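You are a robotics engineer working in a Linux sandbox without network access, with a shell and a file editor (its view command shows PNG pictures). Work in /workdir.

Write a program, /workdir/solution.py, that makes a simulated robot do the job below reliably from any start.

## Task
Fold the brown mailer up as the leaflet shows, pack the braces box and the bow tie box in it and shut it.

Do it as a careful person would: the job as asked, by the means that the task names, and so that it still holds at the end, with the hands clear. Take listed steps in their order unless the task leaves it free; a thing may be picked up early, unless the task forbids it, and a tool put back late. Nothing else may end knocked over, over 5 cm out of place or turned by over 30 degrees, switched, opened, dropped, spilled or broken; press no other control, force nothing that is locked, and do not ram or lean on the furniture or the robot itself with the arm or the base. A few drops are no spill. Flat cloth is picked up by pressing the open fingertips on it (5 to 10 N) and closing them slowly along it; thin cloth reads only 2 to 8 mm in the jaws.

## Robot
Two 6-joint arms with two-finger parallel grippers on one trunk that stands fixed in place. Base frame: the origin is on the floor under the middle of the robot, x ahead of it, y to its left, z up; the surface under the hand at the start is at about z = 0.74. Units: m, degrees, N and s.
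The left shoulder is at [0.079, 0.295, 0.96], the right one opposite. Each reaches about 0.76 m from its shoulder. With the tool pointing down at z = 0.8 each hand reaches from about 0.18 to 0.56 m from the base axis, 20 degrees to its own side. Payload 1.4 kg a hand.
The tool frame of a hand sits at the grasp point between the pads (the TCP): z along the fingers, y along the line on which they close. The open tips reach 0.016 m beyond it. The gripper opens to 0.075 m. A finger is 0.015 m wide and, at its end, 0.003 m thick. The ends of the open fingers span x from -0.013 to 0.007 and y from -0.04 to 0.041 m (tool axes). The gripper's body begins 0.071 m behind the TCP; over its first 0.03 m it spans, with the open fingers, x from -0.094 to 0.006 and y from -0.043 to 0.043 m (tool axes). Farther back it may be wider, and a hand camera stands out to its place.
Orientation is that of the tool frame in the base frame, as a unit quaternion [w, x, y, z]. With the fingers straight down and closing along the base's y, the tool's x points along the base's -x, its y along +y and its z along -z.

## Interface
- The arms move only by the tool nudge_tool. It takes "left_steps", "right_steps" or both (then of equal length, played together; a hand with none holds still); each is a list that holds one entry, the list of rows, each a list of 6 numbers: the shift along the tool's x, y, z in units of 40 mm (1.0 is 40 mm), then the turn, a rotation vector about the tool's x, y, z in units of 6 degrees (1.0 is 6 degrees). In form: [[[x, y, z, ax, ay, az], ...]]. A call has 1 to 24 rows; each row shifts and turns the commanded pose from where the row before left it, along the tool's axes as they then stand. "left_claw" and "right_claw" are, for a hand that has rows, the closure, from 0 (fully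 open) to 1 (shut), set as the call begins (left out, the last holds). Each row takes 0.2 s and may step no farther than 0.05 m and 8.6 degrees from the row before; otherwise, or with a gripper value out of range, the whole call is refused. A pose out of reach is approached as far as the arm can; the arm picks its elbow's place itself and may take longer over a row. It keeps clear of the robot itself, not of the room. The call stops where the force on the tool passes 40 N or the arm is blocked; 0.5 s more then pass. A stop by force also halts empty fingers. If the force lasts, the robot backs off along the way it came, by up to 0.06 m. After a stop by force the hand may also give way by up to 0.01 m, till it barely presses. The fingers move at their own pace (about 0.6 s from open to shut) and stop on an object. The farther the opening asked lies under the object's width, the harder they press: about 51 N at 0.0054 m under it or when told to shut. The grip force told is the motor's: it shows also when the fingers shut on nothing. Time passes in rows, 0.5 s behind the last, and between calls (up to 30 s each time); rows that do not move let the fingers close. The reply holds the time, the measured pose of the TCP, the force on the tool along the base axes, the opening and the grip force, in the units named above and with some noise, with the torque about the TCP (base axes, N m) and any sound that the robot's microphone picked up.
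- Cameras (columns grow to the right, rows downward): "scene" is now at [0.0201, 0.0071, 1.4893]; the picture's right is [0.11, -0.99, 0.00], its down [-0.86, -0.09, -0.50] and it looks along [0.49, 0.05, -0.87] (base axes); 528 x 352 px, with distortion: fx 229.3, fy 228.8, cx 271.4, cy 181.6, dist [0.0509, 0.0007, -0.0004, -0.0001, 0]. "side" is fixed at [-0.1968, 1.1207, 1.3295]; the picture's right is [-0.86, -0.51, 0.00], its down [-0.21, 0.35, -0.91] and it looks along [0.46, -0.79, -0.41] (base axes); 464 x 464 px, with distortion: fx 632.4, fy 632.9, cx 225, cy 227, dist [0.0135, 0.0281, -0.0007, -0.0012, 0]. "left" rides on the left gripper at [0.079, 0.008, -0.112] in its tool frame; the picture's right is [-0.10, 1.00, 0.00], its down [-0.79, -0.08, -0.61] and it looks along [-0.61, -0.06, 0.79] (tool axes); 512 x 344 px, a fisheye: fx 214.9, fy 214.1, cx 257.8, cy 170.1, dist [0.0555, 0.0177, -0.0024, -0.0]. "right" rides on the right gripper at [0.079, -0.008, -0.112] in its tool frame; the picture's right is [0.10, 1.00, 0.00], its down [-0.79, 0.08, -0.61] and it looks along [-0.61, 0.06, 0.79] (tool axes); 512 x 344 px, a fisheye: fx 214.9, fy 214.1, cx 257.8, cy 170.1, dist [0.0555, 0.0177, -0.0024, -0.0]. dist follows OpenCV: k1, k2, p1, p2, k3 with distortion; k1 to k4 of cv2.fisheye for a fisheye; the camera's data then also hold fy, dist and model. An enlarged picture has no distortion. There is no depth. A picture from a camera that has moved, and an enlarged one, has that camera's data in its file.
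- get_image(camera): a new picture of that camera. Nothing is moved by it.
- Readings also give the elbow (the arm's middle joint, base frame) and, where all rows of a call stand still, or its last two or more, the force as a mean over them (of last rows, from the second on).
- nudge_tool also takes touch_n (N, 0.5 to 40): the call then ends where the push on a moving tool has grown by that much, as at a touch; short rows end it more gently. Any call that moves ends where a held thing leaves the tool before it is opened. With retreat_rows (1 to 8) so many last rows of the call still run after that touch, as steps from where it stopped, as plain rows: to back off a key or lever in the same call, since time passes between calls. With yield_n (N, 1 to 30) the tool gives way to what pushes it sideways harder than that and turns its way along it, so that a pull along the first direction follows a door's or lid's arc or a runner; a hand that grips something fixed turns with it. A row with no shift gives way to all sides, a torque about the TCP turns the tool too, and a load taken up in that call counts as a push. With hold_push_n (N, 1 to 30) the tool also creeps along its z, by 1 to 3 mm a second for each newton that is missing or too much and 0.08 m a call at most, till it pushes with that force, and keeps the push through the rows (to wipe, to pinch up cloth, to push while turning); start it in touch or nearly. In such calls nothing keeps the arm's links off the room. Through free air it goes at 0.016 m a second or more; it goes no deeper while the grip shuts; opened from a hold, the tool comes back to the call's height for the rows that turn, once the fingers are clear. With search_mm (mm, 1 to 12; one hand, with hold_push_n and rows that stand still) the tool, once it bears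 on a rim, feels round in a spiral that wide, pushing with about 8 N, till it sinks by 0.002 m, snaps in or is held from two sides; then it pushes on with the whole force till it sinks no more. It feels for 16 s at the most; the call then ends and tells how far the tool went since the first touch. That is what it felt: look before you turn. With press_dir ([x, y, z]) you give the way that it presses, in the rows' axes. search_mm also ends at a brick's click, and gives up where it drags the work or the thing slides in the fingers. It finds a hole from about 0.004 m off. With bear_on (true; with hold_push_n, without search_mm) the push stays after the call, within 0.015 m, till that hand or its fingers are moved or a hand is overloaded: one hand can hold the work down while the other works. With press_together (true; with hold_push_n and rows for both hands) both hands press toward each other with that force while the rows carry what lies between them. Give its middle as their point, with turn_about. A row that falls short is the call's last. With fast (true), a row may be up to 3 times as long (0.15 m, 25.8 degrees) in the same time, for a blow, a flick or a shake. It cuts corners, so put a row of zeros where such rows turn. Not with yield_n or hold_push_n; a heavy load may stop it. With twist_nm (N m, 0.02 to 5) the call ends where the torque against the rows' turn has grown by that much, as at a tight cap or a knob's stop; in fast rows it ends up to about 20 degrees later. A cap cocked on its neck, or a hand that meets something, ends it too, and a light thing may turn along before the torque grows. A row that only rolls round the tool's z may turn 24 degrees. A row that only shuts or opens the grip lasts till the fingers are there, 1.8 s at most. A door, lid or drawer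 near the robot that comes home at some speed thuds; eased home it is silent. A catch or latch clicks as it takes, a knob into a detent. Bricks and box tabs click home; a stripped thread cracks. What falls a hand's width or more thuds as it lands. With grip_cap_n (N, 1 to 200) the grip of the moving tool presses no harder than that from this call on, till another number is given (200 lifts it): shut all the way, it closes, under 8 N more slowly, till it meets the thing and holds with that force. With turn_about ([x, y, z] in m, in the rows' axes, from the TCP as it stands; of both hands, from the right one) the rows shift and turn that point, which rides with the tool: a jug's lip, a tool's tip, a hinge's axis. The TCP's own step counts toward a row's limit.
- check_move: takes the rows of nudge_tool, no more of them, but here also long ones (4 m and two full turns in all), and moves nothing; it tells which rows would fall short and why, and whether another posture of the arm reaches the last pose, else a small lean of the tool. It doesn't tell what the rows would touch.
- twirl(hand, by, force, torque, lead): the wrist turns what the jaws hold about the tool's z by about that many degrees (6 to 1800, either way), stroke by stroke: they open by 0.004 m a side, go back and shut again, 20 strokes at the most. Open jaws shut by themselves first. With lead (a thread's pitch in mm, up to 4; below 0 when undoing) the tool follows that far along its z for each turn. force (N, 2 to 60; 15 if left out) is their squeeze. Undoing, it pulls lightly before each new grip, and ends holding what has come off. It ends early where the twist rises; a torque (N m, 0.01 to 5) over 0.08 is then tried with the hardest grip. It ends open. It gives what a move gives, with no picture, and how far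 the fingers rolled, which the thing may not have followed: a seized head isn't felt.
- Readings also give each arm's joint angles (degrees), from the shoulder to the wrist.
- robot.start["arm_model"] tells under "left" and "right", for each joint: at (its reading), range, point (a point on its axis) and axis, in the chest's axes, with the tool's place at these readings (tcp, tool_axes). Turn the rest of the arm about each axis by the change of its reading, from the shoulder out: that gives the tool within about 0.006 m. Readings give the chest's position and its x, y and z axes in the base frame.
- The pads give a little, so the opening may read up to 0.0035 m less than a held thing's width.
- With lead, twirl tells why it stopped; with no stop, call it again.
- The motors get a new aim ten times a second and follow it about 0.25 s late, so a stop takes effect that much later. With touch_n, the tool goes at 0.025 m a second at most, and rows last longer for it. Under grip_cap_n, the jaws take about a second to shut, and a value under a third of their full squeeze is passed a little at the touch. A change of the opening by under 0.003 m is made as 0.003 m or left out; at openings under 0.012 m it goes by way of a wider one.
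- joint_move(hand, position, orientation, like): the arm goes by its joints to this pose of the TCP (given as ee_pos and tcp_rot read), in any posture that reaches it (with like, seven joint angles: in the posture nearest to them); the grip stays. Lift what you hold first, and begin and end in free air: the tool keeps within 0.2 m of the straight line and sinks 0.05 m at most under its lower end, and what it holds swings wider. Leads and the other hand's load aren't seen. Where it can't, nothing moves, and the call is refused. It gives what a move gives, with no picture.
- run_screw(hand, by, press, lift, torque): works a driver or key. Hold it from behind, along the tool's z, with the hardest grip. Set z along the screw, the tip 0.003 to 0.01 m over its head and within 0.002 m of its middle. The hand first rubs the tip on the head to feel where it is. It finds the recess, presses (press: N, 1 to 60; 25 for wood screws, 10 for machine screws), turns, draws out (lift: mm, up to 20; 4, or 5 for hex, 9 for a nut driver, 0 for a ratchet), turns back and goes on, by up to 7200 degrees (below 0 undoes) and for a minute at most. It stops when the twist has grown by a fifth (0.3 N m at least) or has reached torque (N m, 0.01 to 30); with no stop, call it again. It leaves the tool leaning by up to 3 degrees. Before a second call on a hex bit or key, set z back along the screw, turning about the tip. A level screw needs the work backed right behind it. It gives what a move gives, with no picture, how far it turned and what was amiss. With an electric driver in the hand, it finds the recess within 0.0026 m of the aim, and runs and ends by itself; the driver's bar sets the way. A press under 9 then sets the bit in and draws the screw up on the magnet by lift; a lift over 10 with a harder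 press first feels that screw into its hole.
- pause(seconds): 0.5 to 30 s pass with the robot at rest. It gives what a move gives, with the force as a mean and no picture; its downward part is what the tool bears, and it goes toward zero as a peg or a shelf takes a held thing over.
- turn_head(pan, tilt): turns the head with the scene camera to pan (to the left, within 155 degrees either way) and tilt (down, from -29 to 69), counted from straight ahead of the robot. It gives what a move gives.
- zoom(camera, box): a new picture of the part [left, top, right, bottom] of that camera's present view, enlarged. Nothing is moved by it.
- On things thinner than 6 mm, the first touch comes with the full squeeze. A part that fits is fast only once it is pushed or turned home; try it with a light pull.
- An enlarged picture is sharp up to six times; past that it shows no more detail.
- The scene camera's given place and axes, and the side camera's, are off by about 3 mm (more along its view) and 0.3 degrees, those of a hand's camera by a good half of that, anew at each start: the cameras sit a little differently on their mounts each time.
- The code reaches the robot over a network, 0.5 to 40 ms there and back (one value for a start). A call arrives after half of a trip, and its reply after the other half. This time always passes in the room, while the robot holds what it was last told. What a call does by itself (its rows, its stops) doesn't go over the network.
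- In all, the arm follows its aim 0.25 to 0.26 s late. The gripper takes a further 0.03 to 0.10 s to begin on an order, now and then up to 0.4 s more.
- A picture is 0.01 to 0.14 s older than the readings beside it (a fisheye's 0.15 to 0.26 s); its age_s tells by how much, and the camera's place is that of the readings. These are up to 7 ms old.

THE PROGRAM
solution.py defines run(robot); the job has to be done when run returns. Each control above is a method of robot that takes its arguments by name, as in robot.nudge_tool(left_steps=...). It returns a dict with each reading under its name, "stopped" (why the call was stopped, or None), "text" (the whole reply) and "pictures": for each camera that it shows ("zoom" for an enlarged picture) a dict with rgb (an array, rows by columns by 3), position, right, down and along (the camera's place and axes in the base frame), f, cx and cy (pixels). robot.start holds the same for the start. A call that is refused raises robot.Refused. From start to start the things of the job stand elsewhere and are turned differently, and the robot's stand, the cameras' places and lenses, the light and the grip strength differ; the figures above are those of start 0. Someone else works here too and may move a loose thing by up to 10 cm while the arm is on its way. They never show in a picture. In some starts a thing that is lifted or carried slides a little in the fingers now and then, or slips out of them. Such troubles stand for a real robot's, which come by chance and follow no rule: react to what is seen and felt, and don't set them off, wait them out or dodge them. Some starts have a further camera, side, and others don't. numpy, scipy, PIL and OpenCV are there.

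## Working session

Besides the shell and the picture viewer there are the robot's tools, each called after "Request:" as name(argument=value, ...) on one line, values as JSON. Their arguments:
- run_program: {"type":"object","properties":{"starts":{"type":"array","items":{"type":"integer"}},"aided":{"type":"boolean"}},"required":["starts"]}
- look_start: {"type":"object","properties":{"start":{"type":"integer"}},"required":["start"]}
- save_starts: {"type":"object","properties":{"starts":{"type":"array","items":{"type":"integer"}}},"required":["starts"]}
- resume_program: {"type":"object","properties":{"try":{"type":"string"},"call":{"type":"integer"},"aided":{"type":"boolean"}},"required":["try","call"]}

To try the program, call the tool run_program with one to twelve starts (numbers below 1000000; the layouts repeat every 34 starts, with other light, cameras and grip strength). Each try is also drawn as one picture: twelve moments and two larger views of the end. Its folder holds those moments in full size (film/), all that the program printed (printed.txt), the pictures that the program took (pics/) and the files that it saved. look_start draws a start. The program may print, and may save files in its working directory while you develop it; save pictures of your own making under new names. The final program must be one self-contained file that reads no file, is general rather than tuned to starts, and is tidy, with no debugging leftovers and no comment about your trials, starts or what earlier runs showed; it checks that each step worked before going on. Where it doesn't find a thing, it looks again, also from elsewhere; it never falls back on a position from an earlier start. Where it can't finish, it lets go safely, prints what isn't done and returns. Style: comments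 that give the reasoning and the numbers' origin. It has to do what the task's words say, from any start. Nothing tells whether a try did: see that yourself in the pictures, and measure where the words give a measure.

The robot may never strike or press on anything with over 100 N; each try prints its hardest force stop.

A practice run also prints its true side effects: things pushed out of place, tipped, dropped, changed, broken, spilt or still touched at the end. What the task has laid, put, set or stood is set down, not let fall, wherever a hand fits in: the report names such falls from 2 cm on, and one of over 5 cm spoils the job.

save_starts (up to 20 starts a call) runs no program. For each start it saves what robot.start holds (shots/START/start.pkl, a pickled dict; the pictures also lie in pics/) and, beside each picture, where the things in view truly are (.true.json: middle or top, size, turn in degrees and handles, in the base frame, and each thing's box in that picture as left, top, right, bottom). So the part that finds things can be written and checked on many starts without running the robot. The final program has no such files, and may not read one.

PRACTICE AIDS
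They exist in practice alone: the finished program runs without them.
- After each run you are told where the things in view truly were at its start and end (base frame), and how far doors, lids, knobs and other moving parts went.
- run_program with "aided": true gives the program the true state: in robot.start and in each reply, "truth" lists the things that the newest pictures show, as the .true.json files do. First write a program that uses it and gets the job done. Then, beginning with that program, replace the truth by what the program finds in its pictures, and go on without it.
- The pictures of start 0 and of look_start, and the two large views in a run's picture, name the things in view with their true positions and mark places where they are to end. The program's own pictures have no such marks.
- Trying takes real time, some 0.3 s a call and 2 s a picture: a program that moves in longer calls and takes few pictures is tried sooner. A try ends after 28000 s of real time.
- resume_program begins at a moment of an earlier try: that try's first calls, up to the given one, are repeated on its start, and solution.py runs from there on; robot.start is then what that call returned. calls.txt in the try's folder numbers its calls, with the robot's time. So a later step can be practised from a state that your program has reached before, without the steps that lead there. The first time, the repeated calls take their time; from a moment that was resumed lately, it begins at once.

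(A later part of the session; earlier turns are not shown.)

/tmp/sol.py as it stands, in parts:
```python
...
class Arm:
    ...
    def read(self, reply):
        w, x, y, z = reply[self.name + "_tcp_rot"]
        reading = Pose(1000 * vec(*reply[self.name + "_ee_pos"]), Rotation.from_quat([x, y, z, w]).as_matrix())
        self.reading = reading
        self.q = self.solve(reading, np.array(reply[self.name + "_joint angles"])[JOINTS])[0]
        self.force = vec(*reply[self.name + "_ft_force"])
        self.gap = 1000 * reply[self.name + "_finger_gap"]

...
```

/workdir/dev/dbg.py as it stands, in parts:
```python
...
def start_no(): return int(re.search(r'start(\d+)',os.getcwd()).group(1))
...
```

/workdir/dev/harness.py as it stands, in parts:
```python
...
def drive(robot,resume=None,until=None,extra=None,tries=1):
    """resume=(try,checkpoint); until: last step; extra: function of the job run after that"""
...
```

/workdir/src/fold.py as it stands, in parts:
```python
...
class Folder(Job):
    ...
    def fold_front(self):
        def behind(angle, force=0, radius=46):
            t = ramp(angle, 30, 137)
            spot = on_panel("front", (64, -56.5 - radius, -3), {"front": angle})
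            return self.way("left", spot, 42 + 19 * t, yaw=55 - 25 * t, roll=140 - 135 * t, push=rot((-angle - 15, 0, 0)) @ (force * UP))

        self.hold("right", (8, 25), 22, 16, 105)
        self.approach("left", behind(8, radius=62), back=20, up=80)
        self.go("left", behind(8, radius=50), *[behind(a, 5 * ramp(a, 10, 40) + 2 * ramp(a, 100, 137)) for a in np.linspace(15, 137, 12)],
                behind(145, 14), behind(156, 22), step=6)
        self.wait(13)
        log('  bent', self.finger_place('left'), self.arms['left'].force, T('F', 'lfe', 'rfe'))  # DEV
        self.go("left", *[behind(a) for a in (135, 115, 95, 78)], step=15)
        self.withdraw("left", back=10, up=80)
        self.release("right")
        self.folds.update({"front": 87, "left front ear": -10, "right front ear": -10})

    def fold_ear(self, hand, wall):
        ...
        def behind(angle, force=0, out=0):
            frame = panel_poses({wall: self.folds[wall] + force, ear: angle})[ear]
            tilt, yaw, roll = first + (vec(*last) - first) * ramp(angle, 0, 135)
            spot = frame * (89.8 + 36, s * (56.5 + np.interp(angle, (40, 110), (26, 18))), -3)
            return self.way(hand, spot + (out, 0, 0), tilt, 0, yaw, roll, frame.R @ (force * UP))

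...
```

```bash
cd /workdir; cat src/job.py
```

```text
from see import *
# ---
SIDE = {"left": -1, "right": 1}  # the sign of each hand's side in the mailer's frame
OTHER = {"left": "right", "right": "left"}
DOWN = np.diag([-1.0, 1.0, -1.0])
BALANCE = Pose((0, 45, 0))  # the point of the flat blank about which it needs least room to turn
# Where a finger may press on the blank's right half, at least 25 mm inside its outline.
FINGER_SPOTS = [(0, -80), (60, -85), (110, -80), (50, 0), (100, 0), (140, 0), (185, 0), (50, 85), (110, 80), (0, 150),
                (50, 150), (100, 175), (40, 200), (40, 245)]
CREASE_RANGES = {"front": (0, 110), "back": (0, 110), "lid": (-70, 92), "tuck": (-10, 87), "ear": (-60, 110),
                 "wing": (-20, 94), "outer wall": (0, 100), "wall top": (0, 100), "inner wall": (0, 110)}


def plan_cells(points):
    return np.round((points[:, :2] - PLAN[0, 0]) / GRID).astype(np.int32)[:, ::-1].copy()


class Job:
    def __init__(self, robot):
        self.hands, self.folds, self.scene_error, self.goods = Hands(robot), {}, Pose(), {}
        self.arms, self.series, self.locked = self.hands.arms, [], set()
        self.near, self.far = 300, 620  # the free part of the table, until it has been measured

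    def rest(self, *hands):
        for hand in hands or HANDS:
            self.hands.jump(hand, self.leaning(hand, vec(300, -440 * SIDE[hand], 1000), 20))

    def leaning(self, hand, tip, lean):
        """The pose with the finger ends at this place in which the tool leans toward its own shoulder."""
        away = tip - self.arms[hand].points[0]
        R = rot(np.degrees(np.arctan2(away[1], away[0])) * UP) @ rot((0, -lean, 0)) @ DOWN
        return Pose(tip - R @ TIP, R)

    def scene(self, around=None, radius=0):
        """A picture from the head, enlarged to this radius around a point if one is given."""
        if around is None:
            self.wide = cam = Camera(self.hands.call("get_image", camera="scene")["pictures"]["scene"])
        else:
            (u, v), (rows, columns) = self.wide.project(around)[0], self.wide.green.shape
            r = radius * self.wide.f[0] / np.linalg.norm(around - self.wide.pose.p)
            window = np.clip([u - 1.3 * r, v - r, u + 1.3 * r, v + r], 0, [columns, rows] * 2)
            cam = Camera(self.hands.call("zoom", camera="scene", box=window.tolist())["pictures"]["zoom"])
        cam.pose = self.scene_error * cam.pose
        return cam

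    def track(self, *creases):
        """Measures where the mailer is now, and the angles of the creases named."""
        self.view = cam = self.scene(self.box * (0, 50, 30), 250)
        ranges = {c: next(r for name, r in CREASE_RANGES.items() if c.endswith(name)) for c in creases
                  if not ("wall" in c and c.split()[0] in self.locked)}
        self.box, angles = MailerFit(cam, self.near, self.far).measure(self.folds, self.box, ranges)
        self.folds.update(angles)
        DUMP(self, cam, angles)  # DEV

    def survey(self):
        """Finds the blank, the goods and the free part of the table."""
        self.rest()
        self.look_ahead()
        self.find_blank()
        for name in GOODS:
            self.find_goods(name)
        cam = self.wide
        things = [cam.cover(mailer_shape({}), self.box)] + [cam.cover(goods_shape(n), p) for n, p in self.goods.items()]
        free = cam.plan(np.maximum(cam.table, cv2.dilate(sum(things), np.ones((7, 7)))), TABLE) > 0.5
        self.free = cv2.morphologyEx(free.astype(np.uint8), cv2.MORPH_OPEN, np.ones((5, 5)))
        x, y = PLAN.transpose(2, 0, 1)
        self.near = np.percentile(np.where(self.free, x, 1000).min(0)[abs(y[0]) < 400], 70)
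        self.far = np.percentile(np.where(self.free, x, 0).max(0)[abs(y[0]) < 260], 10)
        log('  near', self.near, 'far', self.far)  # DEV

    def glances(self):
        """Pictures from the head: straight ahead, then to either side with that side's hand drawn in."""
        yield self.scene()
        for hand in HANDS:
            self.hands.jump(hand, self.leaning(hand, vec(280, -230 * SIDE[hand], 1040), 20))
            self.hands.call("turn_head", pan=-30 * SIDE[hand], tilt=52)
            cam = self.scene()
            self.rest(hand)
            self.look_ahead()
            yield cam

    def look_ahead(self):
        self.hands.call("turn_head", pan=0, tilt=60)
        self.scene()

    def locate(self, name, shape):
        """Where a thing lies on the table. In full view it scores 0.5 to 0.95, and other spots under 0.15."""
        for cam in self.glances():
            score, pose = cam.search(name, shape)
            log('  locate', name, round(score, 2), pose and pose.p)  # DEV
            if score > 0.25:
                return cam.fit(name, shape, pose)
        raise Stopped(f"the {name} is nowhere to be seen on the table")

    def find_blank(self):
        self.box = self.locate("mailer", mailer_shape({}))
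        self.track()

    def find_goods(self, name):
        self.goods[name] = self.locate(name, goods_shape(name))

    def viewpoints(self, arm, count):
        """Poses over the blank from which the hand's camera sees it, as unlike each other as can be."""
        found = []
        for dx, dy in ((-60, 60), (40, 60), (-60, -40), (40, -40), (0, 0)):
            for yaw in range(-160, 161, 40):
                for tilt in ((0, 0, 0), (0, 35, 0), (35, 0, 0), (-35, 0, 0), (0, -25, 0)):
                    pose = Pose(self.box.p + (dx, dy * arm.side, 110), rot(yaw * UP) @ DOWN @ rot(tilt))
                    eye, sight = pose * (79, 0, -112), pose.R @ (-0.61, 0, 0.79)
                    spot = eye + sight * (TABLE - eye[2]) / min(sight[2], -0.01)
                    if (sight[2] < -0.55 and np.linalg.norm(spot - self.box * (0, 30, 0)) < 120
                            and (pose * (-44, 0, -190))[0] > 240 and arm.ease(pose) > 8):
                        found.append((arm.joints_for(pose, arm.first_guess(pose))[0], pose))
        spread = np.array([q for q, _ in found]) * (2, 2, 2, 1, 1, 0.5)
        chosen = [np.linalg.norm(spread - spread.mean(0), axis=1).argmin()]
        while len(chosen) < count:
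            chosen.append(np.linalg.norm(spread[:, None] - spread[chosen], axis=2).min(1).argmax())
        return [found[i][1] for i in sorted(chosen, key=lambda i: found[i][0][5])]

    def calibrate(self):
        """Measures the arms' errors with the flat blank as the target, and ties the head's camera to them."""
        for _ in range(3):
            sights, before = [], self.box
            for hand, arm in self.arms.items():
                for pose in self.viewpoints(arm, 8):
                    self.hands.jump(hand, pose)
                    sight = self.hand_view(hand)
                    if sight.match(self.box):
                        sights.append(sight)
                self.rest(hand)
            self.find_blank()
            log('  sights', [sum(s.arm is arm for s in sights) for arm in self.arms.values()])  # DEV
            if self.lies_at(before, 4, 1.5) and all(sum(s.arm is arm for s in sights) >= 4 for arm in self.arms.values()):
                break
        else:
            raise Stopped("the hands' cameras did not get a steady view of the blank")
        self.series.append((sights, self.box))
        box, misfit = calibrate(self.arms, self.series)
        log('  cal', round(misfit, 2), [len(s) for s, _ in self.series], box.p, box.yaw, T())  # DEV
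        shift, self.box = box * self.box.inv(), box
        self.scene_error, self.goods = shift * self.scene_error, {n: shift * p for n, p in self.goods.items()}
        self.rest()

    def lies_at(self, goal, distance=12, angle=4):
        off = goal.inv() * self.box
        return np.hypot(*off.p[:2]) < distance and abs(off.yaw) < angle

    def way(self, hand, point, tilt=0, lean=0, yaw=0, roll=0, push=(0, 0, 0), finger=0):
        """A waypoint in the mailer's frame, given for the right hand and mirrored for the left.

        The tool stands on the point with its camera toward the robot. It then rolls about itself, leans toward the
        robot, tilts toward its own side and swings round toward the robot by yaw. finger is how far outward of the
        middle of the jaws the spot lies that is put on the point.
        """
        s = SIDE[hand]
        R = self.box.R @ rot(-s * yaw * UP) @ rot((0, s * tilt, 0)) @ rot((lean, 0, 0)) @ axes(-UP, (s * sin(roll), -cos(roll), 0))
        tip = self.box * (vec(*point) * (s, 1, 1))
        return Pose(tip - R @ (TIP - (0, s * finger, 0)), R), self.box.R @ (vec(*push) * (s, 1, 1))

    def staging(self, hand, pose, back, up, out):
        """Poses in free air: behind and above this one, moved ahead or back to where the arm is most at ease, then outward."""
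        poses = [(pose * Pose((0, 0, -back))).shifted((ahead, 0, up)) for ahead in (0, up / 2, -up / 2)]
        above = max(poses, key=lambda p: min(self.arms[hand].ease(p), 20))
        return [above] + [above.shifted((0, -out * SIDE[hand], 0))] * (out > 0)

    def approach(self, hand, way, gap=0, back=50, up=60, out=0):
        """Brings a hand from its rest to a waypoint, from behind and above."""
        *nearer, first = self.staging(hand, way[0], back, up, out)
        if abs(self.arms[hand].gap - gap) > 20:
            self.go(hand, self.arms[hand].aim, gap=gap, grip_cap_n=200)
        self.hands.jump(hand, first)
        self.go(hand, *nearer, way[0] * Pose((0, 0, -10)), way, gap=gap, grip_cap_n=200)

    def withdraw(self, hand, back=50, up=60, out=0, **options):
        pose = self.arms[hand].aim
        self.go(hand, pose, pose * Pose((0, 0, -back)), *self.staging(hand, pose, back, up, out), **options)
        self.rest(hand)

    def go(self, hand, *ways, gap=None, **options):
        return self.hands.move({hand: list(ways)}, gaps={} if gap is None else {hand: gap}, **options)

    def hand_view(self, hand):
        self.hands.call("pause", seconds=0.5)
        return Sight(self.arms[hand], self.hands.call("get_image", camera=hand)["pictures"][hand])

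    # ---- Sliding things about

    def slide(self, strokes):
        """Presses the finger ends on the first of their points and draws them through the others.

        Card grips the fingers no better than it grips the table (both about 0.45), so it follows them only by
        some 70 percent, and pressing harder than 7 N merely jams the leaning tool.
        """
        def way(hand, point, lift=0, push=(0, 0, 0)):
            reach = np.linalg.norm((point - self.arms[hand].points[0])[:2])
            return self.leaning(hand, point + lift * UP, np.interp(reach, (510, 620, 650), (25, 45, 50))), vec(*push)

        for hand, points in strokes.items():
            self.hands.jump(hand, way(hand, points[0], 110)[0])
        self.hands.move({h: way(h, p[0], 12) for h, p in strokes.items()}, gaps=dict.fromkeys(strokes, 0))
        with suppress(Stopped):  # a jam only ends the stroke early
            self.hands.move({h: [way(h, p[0]), way(h, p[0], 0, -6 * UP)]
                             + [way(h, b, 0, 6 * (0.45 * unit(b - a + 1e-6) - UP)) for a, b in zip(p, p[1:])]
                             for h, p in strokes.items()}, step=10)
        self.hands.move({h: [self.arms[h].pose.shifted(z * UP) for z in (15, 110)] for h in strokes}, step=40)
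        self.rest(*strokes)

    def can_slide(self, hand, points):
        """Which of these paths (paths by points by 3) a hand can follow with its tool leaning by 25 degrees."""
        away = (points - self.arms[hand].points[0])[..., :2]
        reach = np.linalg.norm(away, axis=-1)
        camera_x = points[..., 0] - 150 * away[..., 0] / reach
        return ((reach > 240) & (reach < 535) & (camera_x > 185) & (points[..., 0] > self.near + 15)).all(-1)

    def blank_strokes(self, goal):
        """The two fingers' paths that bring the blank farthest toward the goal."""
        spots = np.array([(s * x, y, CARD) for x, y in FINGER_SPOTS for s in (1, -1)])
        here, there = self.box * BALANCE, goal * BALANCE
        best = 0, None
        for share in (1.35, 1, 0.7, 0.5, 0.35, 0.2):
            paths = np.stack([here.towards(there, t) * BALANCE.inv() * spots for t in np.linspace(0, share, 7)], 1)
            left, right = paths[self.can_slide("left", paths)], paths[self.can_slide("right", paths)]
            apart = left[:, None] - right
            span = np.linalg.norm(apart[:, :, 0], axis=-1)
            score = share * np.minimum(span, 330) * (apart[..., 1].min(-1) > 150)
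            if score.size and score.max() > best[0]:
                i, j = np.unravel_index(score.argmax(), score.shape)
                best = score.max(), {"left": left[i], "right": right[j]}
        if best[1]:
            return best[1]
        paths = np.stack([here.shifted(t * (there.p - here.p)) * BALANCE.inv() * spots for t in np.linspace(0, 1, 4)], 1)
        for hand in HANDS:
            for path in sorted(paths[self.can_slide(hand, paths)], key=lambda p: np.linalg.norm(p[0] - here.p)):
                return {hand: path}
        raise Stopped("the blank lies out of reach")

    def work_place(self, most=420):
        """Lid away from the robot, the front wall (117 mm) on the table and the tuck flap (280 mm) short of the leaflet."""
        return on_table(np.clip(min(max(self.near + 115, 372), self.far - 292), 330, most), 0, -90)

    def place_blank(self):
        goal = self.work_place()
        for _ in range(16):
            if self.lies_at(goal, 22, 8):
                return
            self.slide(self.blank_strokes(goal))
            self.find_blank()
        raise Stopped("the blank could not be slid to the working place")

    # ---- Carrying the goods

    def plan_carry(self, name, routes):
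        """The easiest (hand, grasp in the box's frame, route) for the first route, a list of the box's poses, that has a fair one."""
        pose = self.goods[name]
        grasps = []
        for hand, arm in self.arms.items():
            for flip in (0, 180):
                for lean in (15, 0, 28, -15, 38, -28):
                    R = rot(flip * UP) @ rot((0, -lean, 0)) @ DOWN
                    grasp = Pose(5 * UP - R @ TIP, R)
                    ease = min(arm.ease((pose * grasp).shifted(z * UP)) for z in (0, 80))
                    if ease > 3:
                        grasps.append((min(ease, 15), lean, hand, grasp))
        for route in routes:
            rated = []
            for turned in (route, [stop * Pose(R=rot(180 * UP)) for stop in route]):
                stops = [pose.towards(turned[0], t) for t in (0.25, 0.5, 0.75)] + turned
                rated += [(min(ease, *[self.arms[hand].ease(stop * grasp) for stop in stops]) - abs(lean - 15) / 20, hand, grasp, turned)
                          for ease, lean, hand, grasp in grasps]
            best = max(rated, key=lambda r: r[0], default=[0])
            if best[0] > 1:
                return best[1:]

    def pick(self, name, routes):
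        for _ in range(5):
            plan = self.plan_carry(name, routes)
            if not plan:
                self.draw_nearer(name)
                continue
            hand, grasp, _ = plan
            before = self.goods[name]
            self.hands.jump(hand, (before * grasp).shifted(80 * UP))
            self.go(hand, self.arms[hand].aim, gap=75)
            cam = self.hand_view(hand).cam
            score, pose = cam.search(name, goods_shape(name), before.p)
            off = before.inv() * cam.fit(name, goods_shape(name), pose or before)
            log('  near by', name, round(score, 2), off.p, round(off.yaw))  # DEV
            if abs(wrap(off.yaw)) > 90:
                off = off * Pose(R=rot(180 * UP))
            if score > 0.25 and np.linalg.norm(off.p) < 15 and abs(off.yaw) < 10:
                pose = before * off * grasp
                self.go(hand, pose.shifted(25 * UP))
                self.go(hand, pose, step=6, touch_n=10)
                self.go(hand, self.arms[hand].aim, gap=0, grip_cap_n=20)
                log('  gap', self.arms[hand].gap)  # DEV
                if self.holds(hand, name):
                    return plan
                self.go(hand, self.arms[hand].aim, gap=75)
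                self.go(hand, pose.shifted(80 * UP))
            self.rest(hand)
            self.find_goods(name)
        raise Stopped(f"the {name} could not be picked up")

    def draw_nearer(self, name):
        """Drags a box that lies too far off for a grasp, by a spot on its top 20 mm inside the nearest edges."""
        pose, (length, width, height) = self.goods[name], GOODS[name]
        hand = "left" if pose.p[1] > 0 else "right"
        inside = vec(length / 2 - 20, width / 2 - 20)
        top = pose * (*np.clip((pose.inv() * self.arms[hand].points[0])[:2], -inside, inside), height)
        way = vec(420, -370 * SIDE[hand], top[2]) - top
        self.slide({hand: [top, top + unit(way) * min(110, np.linalg.norm(way))]})
        self.find_goods(name)

    def holds(self, hand, name):
        return abs(self.arms[hand].gap - GOODS[name][1] + 1.5) < 5

    def parking_spots(self, name):
        """Places for a box beside the work, clear of the blank's way there and of the other box, nearest first."""
        goal = self.work_place()
        taken = (self.free == 0).astype(np.uint8)
        taken[(abs(PLAN[..., 1]) < 310) & (PLAN[..., 0] < goal.p[0] + 300)] = 1
        solids = [(self.box * BALANCE).towards(goal * BALANCE, t) * BALANCE.inv() * plate
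                  for t in np.linspace(0, 1, 12) for plate in PLATES.values()]
        for solid in solids + [p * goods_shape(n)[0] for n, p in self.goods.items() if n != name]:
            cv2.fillConvexPoly(taken, cv2.convexHull(plan_cells(solid)), 1)
        room = GRID * cv2.distanceTransform(1 - taken, cv2.DIST_L2, 5)

        def clearance(pose):
            cells = plan_cells(pose * goods_shape(name)[0])
            return room[cells[:, 1].clip(0, len(room) - 1), cells[:, 0].clip(0, room.shape[1] - 1)].min()

        here = self.goods[name]
        if clearance(here) > 20:
            return []
        spots = [on_table(x, y, 0) for x in range(310, 500, 30) for y in range(-560, 561, 15)]
        spots.sort(key=lambda p: np.linalg.norm(p.p - here.p) + 20 * max(0, 35 - clearance(p)))
        return spots[:12]

    def carry(self, hand, name, *ways, **options):
        """Moves a box in the jaws; false where it was lost or met something."""
        return not self.go(hand, *ways, carrying=True, **options)["stopped"] and self.holds(hand, name)

    def lower(self, hand, name):
        """Sets a box that is still in the jaws down where it is."""
        arm = self.arms[hand]
        if self.holds(hand, name):
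            self.go(hand, arm.aim.shifted((TABLE - (arm.aim * TIP)[2]) * UP), step=5, touch_n=6)

    def park(self, name):
        for _ in range(4):
            self.find_goods(name)
            spots = self.parking_spots(name)
            if not spots:
                return
            hand, grasp, (_, target) = self.pick(name, [[spot.shifted(80 * UP), spot] for spot in spots])
            arm = self.arms[hand]
            if self.carry(hand, name, arm.aim.shifted(14 * UP), (target * grasp).shifted(14 * UP), step=20):
                self.go(hand, (target * grasp, -2 * UP), step=5)
            else:
                self.lower(hand, name)
            self.go(hand, arm.aim, gap=75)
            self.go(hand, arm.aim.shifted(80 * UP))
            self.rest(hand)
        raise Stopped(f"the {name} could not be put out of the way")

    def keep_clear(self):
        """Parks a box anew where someone has moved it; the head measures a still one to within 5 mm."""
        for name, before in list(self.goods.items()):
            self.find_goods(name)
            if np.linalg.norm(self.goods[name].p - before.p) > 25:
                self.park(name)
```

```bash
cd /workdir; cat src/pack.py; cat src/mailer.py; cat src/geom.py; cat solution.py
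```

```text
from fold import *
# ---
TRIES = 3


class Packer(Folder):
    def is_packed(self, name):
        """Whether the box's colour shows in the mailer's mouth: lying flat in there, it fills a quarter of it."""
        mouth = self.view.cover([slab([(80, 50), (-80, 50), (-80, -50), (80, -50)], 0)], self.box.shifted(64 * UP))
        log('  share', name, round(np.average(self.view.looks_like[name], weights=mouth), 2))  # DEV
        return np.average(self.view.looks_like[name], weights=mouth) > 0.1

    def pack(self, name, height):
        self.find_goods(name)
        side = 230 * np.sign((self.box.inv() * self.goods[name].p)[0])
        stops = [(side, -15, 16), (side, -15, 82), (0, -15, 82), (0, 3, 82), (0, 3, height + 10), (0, 3, height + 1)]
        hand, grasp, route = self.pick(name, [[self.box * Pose(stop, rot((4, 0, 0))) for stop in stops]])
        arm, ways = self.arms[hand], [stop * grasp for stop in route]
        done = (self.carry(hand, name, arm.aim.shifted(16 * UP), *ways[:4], step=20)
                and self.carry(hand, name, ways[4], (ways[5], -2 * UP), step=6))
        log('  down', done, hand, arm.gap, self.finger_place(hand), T(), R.T[name]['centre'], R.T[name]['tilt'])  # DEV
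        if not done:
            self.lower(hand, name)
        self.go(hand, arm.aim, gap=GOODS[name][1] + 7)
        high = arm.aim.shifted((ways[3].p[2] + 20 - arm.aim.p[2]) * UP)
        self.go(hand, high, *[way.shifted(20 * UP) for way in ways[2:0:-1] if abs(self.finger_place(hand)[0]) < 150], step=15)
        self.rest(hand)

    def fork(self, lid, radius, gap=75, lean=14, push=(0, 0, 0)):
        """The far finger behind the lid, the near one in front of the tuck flap."""
        frame = panel_poses({"back": 89, "lid": lid})["lid"]
        spot = frame * (5, 117.5 + radius, 0)
        if lid < lean:
            spot = frame * (5, 227.2, 0) + (109.7 - radius) * vec(0, sin(lean), -cos(lean))
        pose, push = self.way("right", spot, 15, lean, roll=90, push=push)
        return pose.shifted(self.box.R @ rot((0, 15, 0)) @ rot((lean, 0, 0)) @ (0, -gap / 2, 0)), push

    def close_lid(self):
        k = ('B', 'lid', 'tuck', 'rw', 'lw', 'F')  # DEV
        arm = self.arms["right"]
        self.hold("left", (88, -22), 60, 6, roll=0, force=20, height=64)
        if self.finger_place("left")[2] < 48:
            raise Stopped("the hand slipped off the side wall")
        pose, push = self.fork(-48, 92)
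        self.approach("right", (pose.shifted(self.box.R @ (0, 10, 0)), push), gap=75, back=70, up=35)
        self.go("right", *[self.fork(lid, radius, 75, lean, (0, -2 * cos(lid), -2 * sin(lid))) for lid, radius, lean in
                           ((-26, 85, 12), (0, 85, 8), (15, 88, 2), (30, 88, -2), (44, 84, -2), (51, 68, 3))], step=10)
        log('  over', T(*k), arm.force)  # DEV
        offset = np.zeros(3)
        for lid, radius, gap, lean in ((51, 67, 58, 4), (51, 66, 44, 6), (57, 66, 44, 12), (64, 66, 44, 19), (71, 66, 44, 24),
                                       (76, 66, 49, 14), (80, 68, 56, 5), (84, 72, 70, -2)):
            pose, push = self.fork(lid, radius, gap, lean, -4 * UP)
            self.go("right", (pose.shifted(offset), push), gap=gap, step=6, turn=4)
            miss = pose * TIP - arm.pose * TIP
            offset[:2] += 0.7 * miss[:2]
            log('  ', lid, T(*k), arm.force, round(arm.gap), miss)  # DEV
        self.release("left")
        self.go("right", self.fork(90, 75, 75, -5, -10 * UP), gap=75, step=6)
        self.folds.update(lid=90, tuck=90)
        self.withdraw("right", back=30, up=70)
        log('  tucked', T(*k))  # DEV
        self.track()
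        self.hold("right", (0, -32), 12, 12, force=22, height=64)
        self.wait(3)
        log('  pressed home', T(*k))  # DEV
        self.release("right")
        log('  end', T(*k))  # DEV

    def is_shut(self):
        """Whether the lid is evenly lit over the whole 113 mm of the mouth.

        Seen from the head, each 10 degrees that it stands open leave a dark band of 10 mm along the front wall.
        """
        x, y = np.meshgrid(np.r_[-75:-67, 68:76], np.arange(-70.0, 70))
        uv = self.view.project(self.box * np.c_[x.ravel(), y.ravel(), np.full(x.size, 64)]).reshape(*x.shape, 2)
        light, card = (self.view.sample(image, uv) for image in (self.view.green, self.view.looks_like["mailer"]))
        lit = (card * ramp(light / np.median(light[40:100], 0), 0.7, 0.9)).sum(0).mean()
        log('  lit', round(lit, 1))  # DEV
        return self.folds["lid"] > 30 and lit > 107.5

    def clear_hands(self):
        """After a mishap: lets go and backs each hand out along its fingers, the one that holds the work down last."""
        for hand in sorted(HANDS, key=lambda h: -self.arms[h].push[2]):
            arm = self.arms[hand]
            if (arm.pose * TIP)[2] < TABLE + 240:
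                with suppress(Stopped):
                    self.go(hand, arm.aim)
                    if 1 < arm.gap < 60:
                        self.go(hand, arm.aim, gap=arm.gap + 15)
                for _ in range(2):
                    with suppress(Stopped):
                        self.go(hand, arm.aim * Pose((0, 0, -30)), step=10)
                for _ in range(3):
                    with suppress(Stopped):
                        self.go(hand, arm.aim.shifted(30 * UP))
            self.rest(hand)

    def insist(self, step, *arguments):
        """Repeats a step that checks its own result."""
        for _ in range(TRIES - 1):
            try:
                return step(*arguments)
            except Stopped as trouble:
                log('  TROUBLE', trouble, where_from(trouble))  # DEV
                self.clear_hands()
                self.find_blank()
        step(*arguments)

    def achieve(self, done, place, creases, step, *arguments):
        """Repeats a step at its working place until the creases that it moves are measured to be right."""
        for _ in range(TRIES):
            if done():
                return
            try:
                if self.folds.get("tuck", 0) < 45:
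                    self.keep_clear()
                if place:
                    self.bring(on_table(place, 0, -90))
                step(*arguments)
            except Stopped as trouble:
                log('  TROUBLE', trouble, where_from(trouble))  # DEV
                self.clear_hands()
            self.track(*creases)
        if not done():
            raise Stopped(f"it did not hold in {TRIES} tries")

    def bend(self, crease, least, place, others, step, *arguments):
        try:
            self.achieve(lambda: self.folds.get(crease, 0) >= least, place, [crease, *others], step, *arguments)
        except Stopped:
            # The later folds pull in a crease that stays a few degrees short.
            if self.folds.get(crease, 0) < 0.9 * least:
                raise

    def steps(self):
        yield "find the blank and the goods", self.survey
        yield "calibrate the arms", self.insist, self.calibrate
        for name in GOODS:
            yield f"clear the {name} from the working place", self.insist, self.park, name
        yield "slide the blank to the working place", self.insist, self.place_blank
        yield "calibrate the arms there", self.insist, self.calibrate
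        near, far = self.work_place(372).p[0], self.work_place().p[0]
        yield "lift a side flap's edge", self.bend, "right wall top", 18, None, [], self.cock_side, "right"
        yield "start the front wall", self.bend, "front", 17, far, [], self.start_wall, "front"
        yield "start the back wall", self.bend, "back", 17, near, ["right wall top"], self.start_wall, "back"
        yield "raise the back wall", self.bend, "back", 84, near, ["lid", "left back ear", "right back ear"], self.fold_back
        yield "raise the front wall", self.bend, "front", 78, 440, ["left front ear", "right front ear"], self.fold_front
        for wall, place in (("front", 440), ("back", 372)):
            for hand in HANDS:
                yield f"fold the {hand} {wall} ear", self.bend, f"{hand} {wall} ear", 76, place, [wall], self.turn_ear, hand, wall
        for hand in ("right", "left"):
            yield (f"lock the {hand} wall", self.achieve, lambda: hand in self.locked, 372 if hand == "right" else 378,
                   [f"{hand} {part}" for part in ("outer wall", "wall top", "inner wall")], self.fold_side, hand)
        for hand in ("right", "left"):
            yield f"fold the {hand} wing", self.bend, f"{hand} wing", 86, 385, ["lid"], self.fold_wing, hand
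        yield "fold the tuck flap", self.bend, "tuck", 76, 384, [], self.fold_tuck
        for name, height in zip(GOODS, (CARD, CARD + GOODS["braces box"][2])):
            yield f"pack the {name}", self.achieve, lambda: self.is_packed(name), 384, [], self.pack, name, height
        yield "shut the lid", self.achieve, self.is_shut, 384, ["lid"], self.close_lid


def run(robot):
    job = Packer(robot)
    steps = job.steps()
    for aim, step, *arguments in steps:
        try:
            step(*arguments)
        except Stopped as trouble:
            with suppress(Stopped):
                job.clear_hands()
            print(f"Could not {aim}: {trouble}. Not done either: {', '.join(later for later, *_ in steps) or 'nothing else'}.")
            return
    print("The mailer is folded, packed and shut.")
from geom import *
# ---
# The mailer as measured in pictures of the flat blank. Its frame: the origin lies under the middle of
# the floor, y runs toward the lid, x to the right. For each panel: the panel it hangs on, the way it
# runs from its crease, the crease's distance from the origin, and the outline. Only the right half is
# listed: a panel that spans the middle gives half its outline, the others have a mirrored twin.
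CARD = 3.0
LAYOUT = {
    "floor": (None, None, 0, [(93.3, -56.5), (93.3, 56.5)]),
    "front": ("floor", (0, -1), 56.5, [(89.8, -116.8), (89.8, -56.5)]),
    "back": ("floor", (0, 1), 56.5, [(89.8, 56.5), (89.8, 117.5)]),
    "lid": ("back", (0, 1), 117.5, [(82, 117.5), (82, 227.2)]),
    "tuck": ("lid", (0, 1), 227.2, [(77, 227.2), (77, 258), (74, 269), (66, 277), (55, 280)]),
    "front ear": ("front", (1, 0), 89.8, [(89.8, -114.8), (116, -113), (141, -98.5), (141, -62.5), (137.5, -58.8), (89.8, -58.8)]),
    "back ear": ("back", (1, 0), 89.8, [(89.8, 58.8), (137.5, 58.8), (141, 62.5), (141, 98.5), (116, 113), (89.8, 114.8)]),
    "wing": ("lid", (1, 0), 82, [(82, 119.5), (95, 122), (110, 132), (122, 146), (133, 165), (133, 201), (82, 219)]),
    "outer wall": ("floor", (1, 0), 93.3, [(93.3, -57.7), (154.3, -57.7), (154.3, 57.7), (93.3, 57.7)]),
    "wall top": ("outer wall", (1, 0), 154.3, [(154.3, -54), (161.1, -54), (161.1, 54), (154.3, 54)]),
    "inner wall": ("wall top", (1, 0), 161.1, [(161.1, -54), (218, -50.5), (218, 50.5), (161.1, 54)]),
}


def build_panels():
    """name -> (parent, a point on the crease, the crease's axis, the outline anticlockwise)."""
    panels = {}
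    for name, (parent, way, distance, outline) in LAYOUT.items():
        way, right = vec(*way or (0, 1), 0), np.array(outline, float)
        left = right[::-1] * (-1, 1)
        if way[0] == 0:
            halves = [(name, parent, way, np.vstack([right, left]))]
        else:
            halves = [(f"{hand} {name}", parent if parent in panels else f"{hand} {parent}", w, o)
                      for hand, w, o in (("right", way, right), ("left", -way, left))]
        for key, above, w, o in halves:
            panels[key] = (above, w * distance + UP * CARD / 2, np.cross(w, UP), o)
    return panels


PANELS = build_panels()


def panel_poses(folds):
    """Each panel's displacement from its flat place, for these crease angles (0 where left out)."""
    poses = {None: Pose()}
    for name, (parent, point, axis, _) in PANELS.items():
        poses[name] = poses[parent] * turn_about(point, axis * folds[name]) if folds.get(name) else poses[parent]
    return poses


def slab(outline, thickness):
    """Points round the lower and upper rim of a convex plate, close enough to follow a fisheye's bending."""
    outline = np.asarray(outline, float)
    rim = np.vstack([np.linspace(a, b, int(np.linalg.norm(b - a) / 40) + 1, endpoint=False)
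                     for a, b in zip(outline, np.roll(outline, -1, 0))])
    return np.vstack([np.c_[rim, np.full(len(rim), z)] for z in (0, thickness)])


PLATES = {name: slab(panel[3], CARD) for name, panel in PANELS.items()}
CORNERS = {name: np.array([(x, y, z) for z in (0, CARD) for x, y in panel[3]]) for name, panel in PANELS.items()}


def mailer_shape(folds):
    poses = panel_poses(folds)
    return [poses[name] * plate for name, plate in PLATES.items()]


# The two things to pack: length, width and height.
GOODS = {"braces box": (120, 52, 18), "bow tie box": (110, 55, 18)}


def goods_shape(name):
    length, width, height = GOODS[name]
    return [slab(np.array([(1, 1), (-1, 1), (-1, -1), (1, -1)]) * (length / 2, width / 2), height)]
import re
from contextlib import suppress
import numpy as np
import cv2
from scipy.ndimage import map_coordinates
from scipy.optimize import least_squares, minimize
from scipy.spatial.transform import Rotation

# Lengths are in mm and angles in degrees, except in the robot's own calls.
TABLE = 740.0
HANDS = ("left", "right")
UP = np.array([0.0, 0.0, 1.0])


def vec(*v):
    return np.array(v, float)


def unit(v):
    v = np.asarray(v, float)
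    return v / np.linalg.norm(v)


def cos(a):
    return np.cos(np.radians(a))


def sin(a):
    return np.sin(np.radians(a))


def rot(v):
    """Rotation matrix of a rotation vector in degrees."""
    return cv2.Rodrigues(np.radians(np.asarray(v, float)))[0]


def rotvec(R):
    return np.degrees(cv2.Rodrigues(np.ascontiguousarray(R))[0].ravel())


def square_up(M):
    U, _, V = np.linalg.svd(M)
    return U @ V


def axes(z, x):
    """The frame with this z whose x is nearest to the x given."""
    z = unit(z)
    x = unit(np.asarray(x, float) - z * np.dot(x, z))
    return np.c_[x, np.cross(z, x), z]


def wrap(a):
    return (a + 180) % 360 - 180


class Pose:
    def __init__(self, p=(0, 0, 0), R=np.eye(3)):
        self.p, self.R = np.array(p, float), np.array(R, float)

    def __mul__(self, other):
        if isinstance(other, Pose):
            return Pose(self.p + self.R @ other.p, self.R @ other.R)
        return self.p + np.asarray(other, float) @ self.R.T

    def inv(self):
        return Pose(-self.R.T @ self.p, self.R.T)

    def shifted(self, d):
        return Pose(self.p + d, self.R)

    def towards(self, other, t):
        return Pose(self.p + t * (other.p - self.p), self.R @ rot(t * rotvec(self.R.T @ other.R)))

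    @property
    def yaw(self):
        return np.degrees(np.arctan2(self.R[1, 0], self.R[0, 0]))


def on_table(x, y, yaw):
    return Pose((x, y, TABLE), rot((0, 0, yaw)))


def turn_about(point, v):
    R = rot(v)
    return Pose(point - R @ np.asarray(point, float), R)
import sys; sys.path[:0]=['/workdir/dev']
from harness import *
og=Job.go; N=[0]
def go(self,hand,*ways,**k):
    a=self.arms[hand]
    def rep():
        N[0]+=1; log(N[0],self.finger_place(hand),self.box.inv()*(a.aim*TIP),a.force,a.q,T('B','lid','rw','rbe','ro'))
        handsnap('right',f's_{N[0]}',(125,70,25),70); snap(f's_{N[0]}s','scene',P=(120,70,30),rad=80)
    if hand=='right' and len(ways)>10:
        rep()
        for w in (ways[:1],ways[1:2],ways[2:3],ways[3:5]):
            r=og(self,hand,*w,**k); rep()
        raise Stopped('x')
    return og(self,hand,*ways,**k)
Job.go=go
def run(robot): drive(robot,resume=(f'094_start{start_no()}','ear_left_back'),until='ear_right_back',tries=1)
```

```bash
cd /workdir; cp -r src src_bak12; python3 - <<'E'
import re
s=open('src/fold.py').read()
s=s.replace("spot = frame * (89.8 + 36, s * (56.5 + np.interp(angle, (40, 110), (26, 18))), -3)","spot = frame * (89.8 + np.interp(angle, (60, 120), (30, 36)), s * (56.5 + 18), -3)")
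open('src/fold.py','w').write(s)
E
cat > solution.py <<'E'
import sys; sys.path[:0]=['/workdir/dev']
from harness import *
def run(robot): drive(robot,resume=(f'094_start{start_no()}','ear_left_back'),until='ear_right_back',tries=1)
E
grep -n -B3 -A25 'ear_left_back' runs/094_start10/printed.txt | cut -c1-200 | head -60
```

```text
(no output)
```

Request:
resume_program(try="094_start10", call=380, aided=true)

```text
start 10: the program ran to its end; ended at 596 s after 23 calls; force stops 0; side effects: none; picture: runs/100_start10/film.png
truly, at the start (base frame, m): brown mailer middle [0.464, 0.006, 0.741], turned -58.0 degrees; braces box middle [0.47, -0.401, 0.749], turned 28.0 degrees; brown mailer inside top [0.468, 0.008, 0.743], turned -58.0 degrees; bow tie box middle [0.655, 0.305, 0.749], turned 65.0 degrees; brown mailer left inner wall middle [0.363, 0.169, 0.741], turned to 0.0 degrees (shut 90.0, open 0.0); brown mailer left wall top middle [0.381, 0.14, 0.741], turned to 0.0 degrees (shut 90.0, open 0.0); brown mailer left outer wall middle [0.399, 0.112, 0.741], turned to -0.0 degrees (shut 90.0, open 0.0); brown mailer left back ear middle [0.476, 0.149, 0.741], turned to 0.0 degrees (shut 90.0, open 0.0)
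truly, at the end (base frame, m): brown mailer middle [0.361, 0.004, 0.741], turned -91.0 degrees; braces box middle [0.47, -0.401, 0.749], turned 28.0 degrees; brown mailer inside top [0.365, 0.004, 0.743], turned -91.0 degrees; bow tie box middle [0.474, 0.362, 0.749], turned -1.0 degrees; brown mailer right inner wall middle [0.356, -0.182, 0.759], turned to 0.9 degrees (shut 90.0, open 0.0); brown mailer left inner wall middle [0.365, 0.196, 0.742], turned to 0.1 degrees (shut 90.0, open 0.0); brown mailer left lid wing middle [0.414, 0.108, 0.858], turned to 0.5 degrees (shut 90.0, open 0.0); brown mailer left wall top middle [0.364, 0.162, 0.742], turned to 0.1 degrees (shut 90.0, open 0.0); brown mailer right lid wing middle [0.409, -0.101, 0.858], turned to 0.4 degrees (shut 90.0, open 0.0); brown mailer right wall top middle [0.357, -0.153, 0.743], turned to 27.2 degrees (shut 90.0, open 0.0); brown mailer left outer wall middle [0.363, 0.128, 0.742], turned to 0.2 degrees (shut 90.0, open 0.0); brown mailer left front ear middle [0.328, 0.096, 0.773], turned to 88.5 degrees (shut 90.0, open 0.0); brown mailer right outer wall middle [0.358, -0.12, 0.742], turned to 0.0 degrees (shut 90.0, open 0.0); brown mailer right front ear middle [0.324, -0.086, 0.773], turned to 86.3 degrees (shut 90.0, open 0.0); brown mailer left back ear middle [0.393, 0.096, 0.77], turned to 83.6 degrees (shut 90.0, open 0.0); brown mailer right back ear middle [0.389, -0.09, 0.77], turned to 81.3 degrees (shut 90.0, open 0.0)
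truly, parts that move: brown mailer left inner wall turns from 90 (shut) to 0 (open) degrees: 0 at the start, 0 to 0.1 on the way, 0.1 at the end; brown mailer left wall top turns from 90 (shut) to 0 (open) degrees: 0 at the start, 0 to 0.1 on the way, 0.1 at the end; brown mailer left outer wall turns from 90 (shut) to 0 (open) degrees: -0 at the start, -0 to 0.4 on the way, 0.2 at the end; brown mailer left back ear turns from 90 (shut) to 0 (open) degrees: 0 at the start, 0 to 83.7 on the way, 83.6 at the end; brown mailer right inner wall turns from 90 (shut) to 0 (open) degrees: 1 at the start, 0.9 to 1 on the way, 0.9 at the end; brown mailer left lid wing turns from 90 (shut) to 0 (open) degrees: 0.5 at the start, 0.5 to 0.5 on the way, 0.5 at the end; brown mailer right wall top turns from 90 (shut) to 0 (open) degrees: 28.5 at the start, 27.2 to 28.5 on the way, 27.2 at the end; brown mailer right lid wing turns from 90 (shut) to 0 (open) degrees: 0.4 at the start, 0.4 to 0.4 on the way, 0.4 at the end
```

```bash
cd /workdir; ls runs/100_start10 runs/094_start10 | head -70 | tr '\n' ' '; echo; cat runs/100_start10/log.txt 2>/dev/null | cut -c1-200 | tail -20; cat dev/S; cat dev/dbg.py
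```

```text
runs/094_start10: calls.txt ck_back.pkl ck_calibrate.pkl ck_cock.pkl ck_ear_left_back.pkl ck_ear_left_front.pkl ck_ear_right_back.pkl ck_ear_right_front.pkl ck_front.pkl ck_park1.pkl ck_park2.pkl ck_place.pkl ck_recal.pkl ck_start_back.pkl ck_start_front.pkl ck_survey.pkl d_006.pkl d_060.pkl d_093.pkl d_145.pkl d_180.pkl d_195.pkl d_216.pkl d_231.pkl d_252.pkl d_267.pkl d_283.pkl d_297.pkl d_312.pkl d_328.pkl d_350.pkl d_365.pkl d_380.pkl d_402.pkl d_425.pkl d_440.pkl d_462.pkl d_533.pkl d_539.pkl d_546.pkl film film.png log.txt pics printed.txt solution.py  runs/100_start10: calls.txt ck_ear_right_back.pkl d_381.pkl d_403.pkl film film.png log.txt pics printed.txt solution.py 
  track [375.5   7.3 -90.3] [360,4,0 y-91 t0]  
  locate braces box 0.93 [ 488. -392.  740.]
  locate bow tie box 0.67 [480. 364. 740.]
  hold [25.5 24.2 -4.8] [-0.4  0.  24.9]
  bent [360,4,0 y-91 t0] rbe=138 F=84 B=73
  pushed [360,4,0 y-91 t0] F=84 B=92
  track [375.8   7.6 -90.6] [361,4,0 y-91 t0]  rbe=82/81 B=93/92
== ear_right_back call 403 t 596
#!/bin/bash
# usage: S RUN regex  -> matching log lines of each start of that run
cd /workdir; for d in $(ls -d runs/$1_start* | sort -t t -k3 -n); do echo "[${d##*start}] $(grep -E '^==' $d/log.txt | tail -1 | cut -c4-) $(grep -E STOPPED $d/log.txt | cut -c1-200) $(grep -A40 Traceback $d/printed.txt | grep -E 'Error' | tail -1)"; [ -n "$2" ] && grep -E "$2" $d/log.txt | cut -c1-${W:-150}; done
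exit 0
import sys,os,json,pickle,re; sys.path.insert(0,'/workdir/src')
from see import *
np.set_printoptions(precision=1,suppress=True,linewidth=200)
LOG=open('log.txt','w')
def log(*a): print(*a,file=LOG,flush=True)
AB={'front wall':'F','back wall':'B','lid':'lid','tuck flap':'tuck'}
for s_,c_ in (('left','l'),('right','r')):
    for n_,a_ in (('front ear','fe'),('back ear','be'),('outer wall','o'),('wall top','t'),('inner wall','i'),('lid wing','w')): AB[s_+' '+n_]=c_+a_
class Spy:
    """wraps the robot: keeps truth, logs odd replies"""
    watch=True
    def __init__(s,r):
        s.r=r; s.start={**pickle.load(open(f'/workdir/shots/{start_no()%34}/start.pkl','rb')),**r.start} if 'arm_model' not in r.start else r.start; s.Refused=r.Refused; s.n=0; s.T={}; s.seen=[]; s.note(r.start); s.cams={}; s.last=r.start
    def note(s,r):
        if 'truth' in r:
            s.seen=[t['name'].replace('brown mailer ','') for t in r['truth']]
            s.T.update(zip(s.seen,r['truth']))
    def __getattr__(s,name):
        def f(**k):
            b=s.T.get('brown mailer'); s.n+=1; r=getattr(s.r,name)(**k); s.note(r); c=s.T.get('brown mailer')
            if b and c and s.watch:
                d=1000*(np.array(c['centre'])-b['centre'])
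                if np.linalg.norm(d)>4 or abs(wrap(c['yaw']-b['yaw']))>2:
                    import inspect; log('   ~~',s.n,name,d.round(),c['yaw']-b['yaw'],'/'.join(f'{f.function}:{f.lineno}' for f in inspect.stack()[::-1] if f.filename.endswith(('job.py','fold.py','pack.py')) and f.function!='go'))
            if name in('nudge_tool','joint_move','pause'):
                s.last=r
                ex=[l for l in r['text'].split('\n') if l.strip() and not l.startswith(('time','left_','right_','chest','head','left joints','right joints','stops so far'))]
                if 'held thing' in (r['stopped'] or '') and len(ex)<2: return r
                if ex or r['stopped']: log('   >>',s.n,(r['stopped'] or '')[:70],[e[:90] for e in ex if not e.startswith('stopped')])
            return r
        return f
    def A(s,*ks):
        d={AB[n]:s.T[n]['now'] for n in s.seen if n in AB}
        return ' '.join(f"{k}={d[k]:.0f}" if k in d else k+'=?' for k in (ks or sorted(d)))
    def a(s,k):
        return [s.T[n]['now'] for n in s.T if AB.get(n)==k][0]
    def box(s):
        t=s.T['brown mailer']; return f"c={np.array(t['centre'])*1000} yaw={t['yaw']} tilt={t['tilt']}"
    def snap(s,cam,P=None,rad=150,name=None):
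        if cam not in s.cams or P is None or cam in HANDS: p=s.get_image(camera=cam)['pictures'][cam]; s.cams[cam]=Camera(p)
        if P is not None:
            c=s.cams[cam]; u,v=c.project(P)[0]; r=rad*c.f[0]/np.linalg.norm(P-c.pose.p); H,W=c.rgb.shape[:2]; w=r*W/H
            p=s.zoom(camera=cam,box=[float(max(0,u-w)),float(max(0,v-r)),float(min(W,u+w)),float(min(H,v+r))])['pictures']['zoom']
        if name: cv2.imwrite(name+'.png',p['rgb'][:,:,::-1])
        return p
def start_no(): return int(re.search(r'start(\d+)',os.getcwd()).group(1))
DOWN=np.diag([-1.,1,-1])
def rest(h): return Pose((300,420*(1 if h=='left' else -1),1000),DOWN)
def views(arm,B,n=8):
    C=[]
    for dx,dy in ((-60,60),(40,60),(-60,-40),(40,-40),(0,0)):
        for yaw in range(-160,161,40):
            for tilt in ((0,0),(0,35),(35,0),(-35,0),(0,-25)):
                R=rot((0,0,yaw))@DOWN@rot((*tilt,0)); P=Pose(B.p+(dx,dy*arm.side,110),R)
                c=P*(79,0,-112); al=R@(-0.61,0,0.79)
                if al[2]>-0.55 or np.linalg.norm(c+al*(TABLE-c[2])/al[2]-B*(0,30,0))>120 or (P*(-44,0,-190))[0]<240: continue
                q,miss=arm.joints_for(P,arm.first_guess(P))
                if miss<1 and arm.margin(q)>8: C.append((q,P))
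    Q=np.array([c[0] for c in C])*(2,2,2,1,1,.5); I=[int(np.argmin(np.linalg.norm(Q-Q.mean(0),axis=1)))]
    while len(I)<n: I.append(int(np.argmax(np.linalg.norm(Q[:,None]-Q[I],axis=2).min(1))))
    return [C[i][1] for i in sorted(I,key=lambda i:C[i][0][5])]
def setup(robot):
    r=Spy(robot); H=Hands(r); f=f'/workdir/dev/cal{start_no()}.pkl'
    for h in HANDS: H.jump(h,rest(h))
    if 'dry' in os.getcwd() and not os.path.exists(f):
        t=r.T['brown mailer']; return r,H,on_table(t['centre'][0]*1000,t['centre'][1]*1000,t['yaw'])
    if not os.path.exists(f):
        t=r.T['brown mailer']; B=on_table(t['centre'][0]*1000,t['centre'][1]*1000,t['yaw']); S=[]
        for h in HANDS:
            for P in views(H.arms[h],B):
                H.jump(h,P); H.call('pause',seconds=0.5); s=Sight(H.arms[h],H.call('get_image',camera=h)['pictures'][h])
                if s.match(B): S.append(s)
            H.jump(h,rest(h))
        B,cost=calibrate(H.arms,S,B); log('cal',len(S),cost,B.p,B.yaw)
        pickle.dump(({h:H.arms[h].error for h in HANDS},B),open(f,'wb'))
    e,B=pickle.load(open(f,'rb'))
    for h in HANDS: H.arms[h].error=e[h]; H.jump(h,rest(h))
    return r,H,B
TIP=vec(1.5,0,16)
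def at(B,p,z,x,off=TIP):
    R=B.R@axes(z,x); return Pose(B*p-R@vec(*off),R)
def where(H,h,B,off=TIP): return B.inv()*(H.arms[h].pose*vec(*off))
```

```bash
cd /workdir; sed -i 's/behind(145, 14), behind(156, 22), step=6)/behind(145, 13), behind(156, 20), step=6)/' src/fold.py
cat > solution.py <<'E'
import sys; sys.path[:0]=['/workdir/dev']
from harness import *
def run(robot): drive(robot,tries=3)
E
cp solution.py dev/full_stub.py
```

```text
(no output)
```

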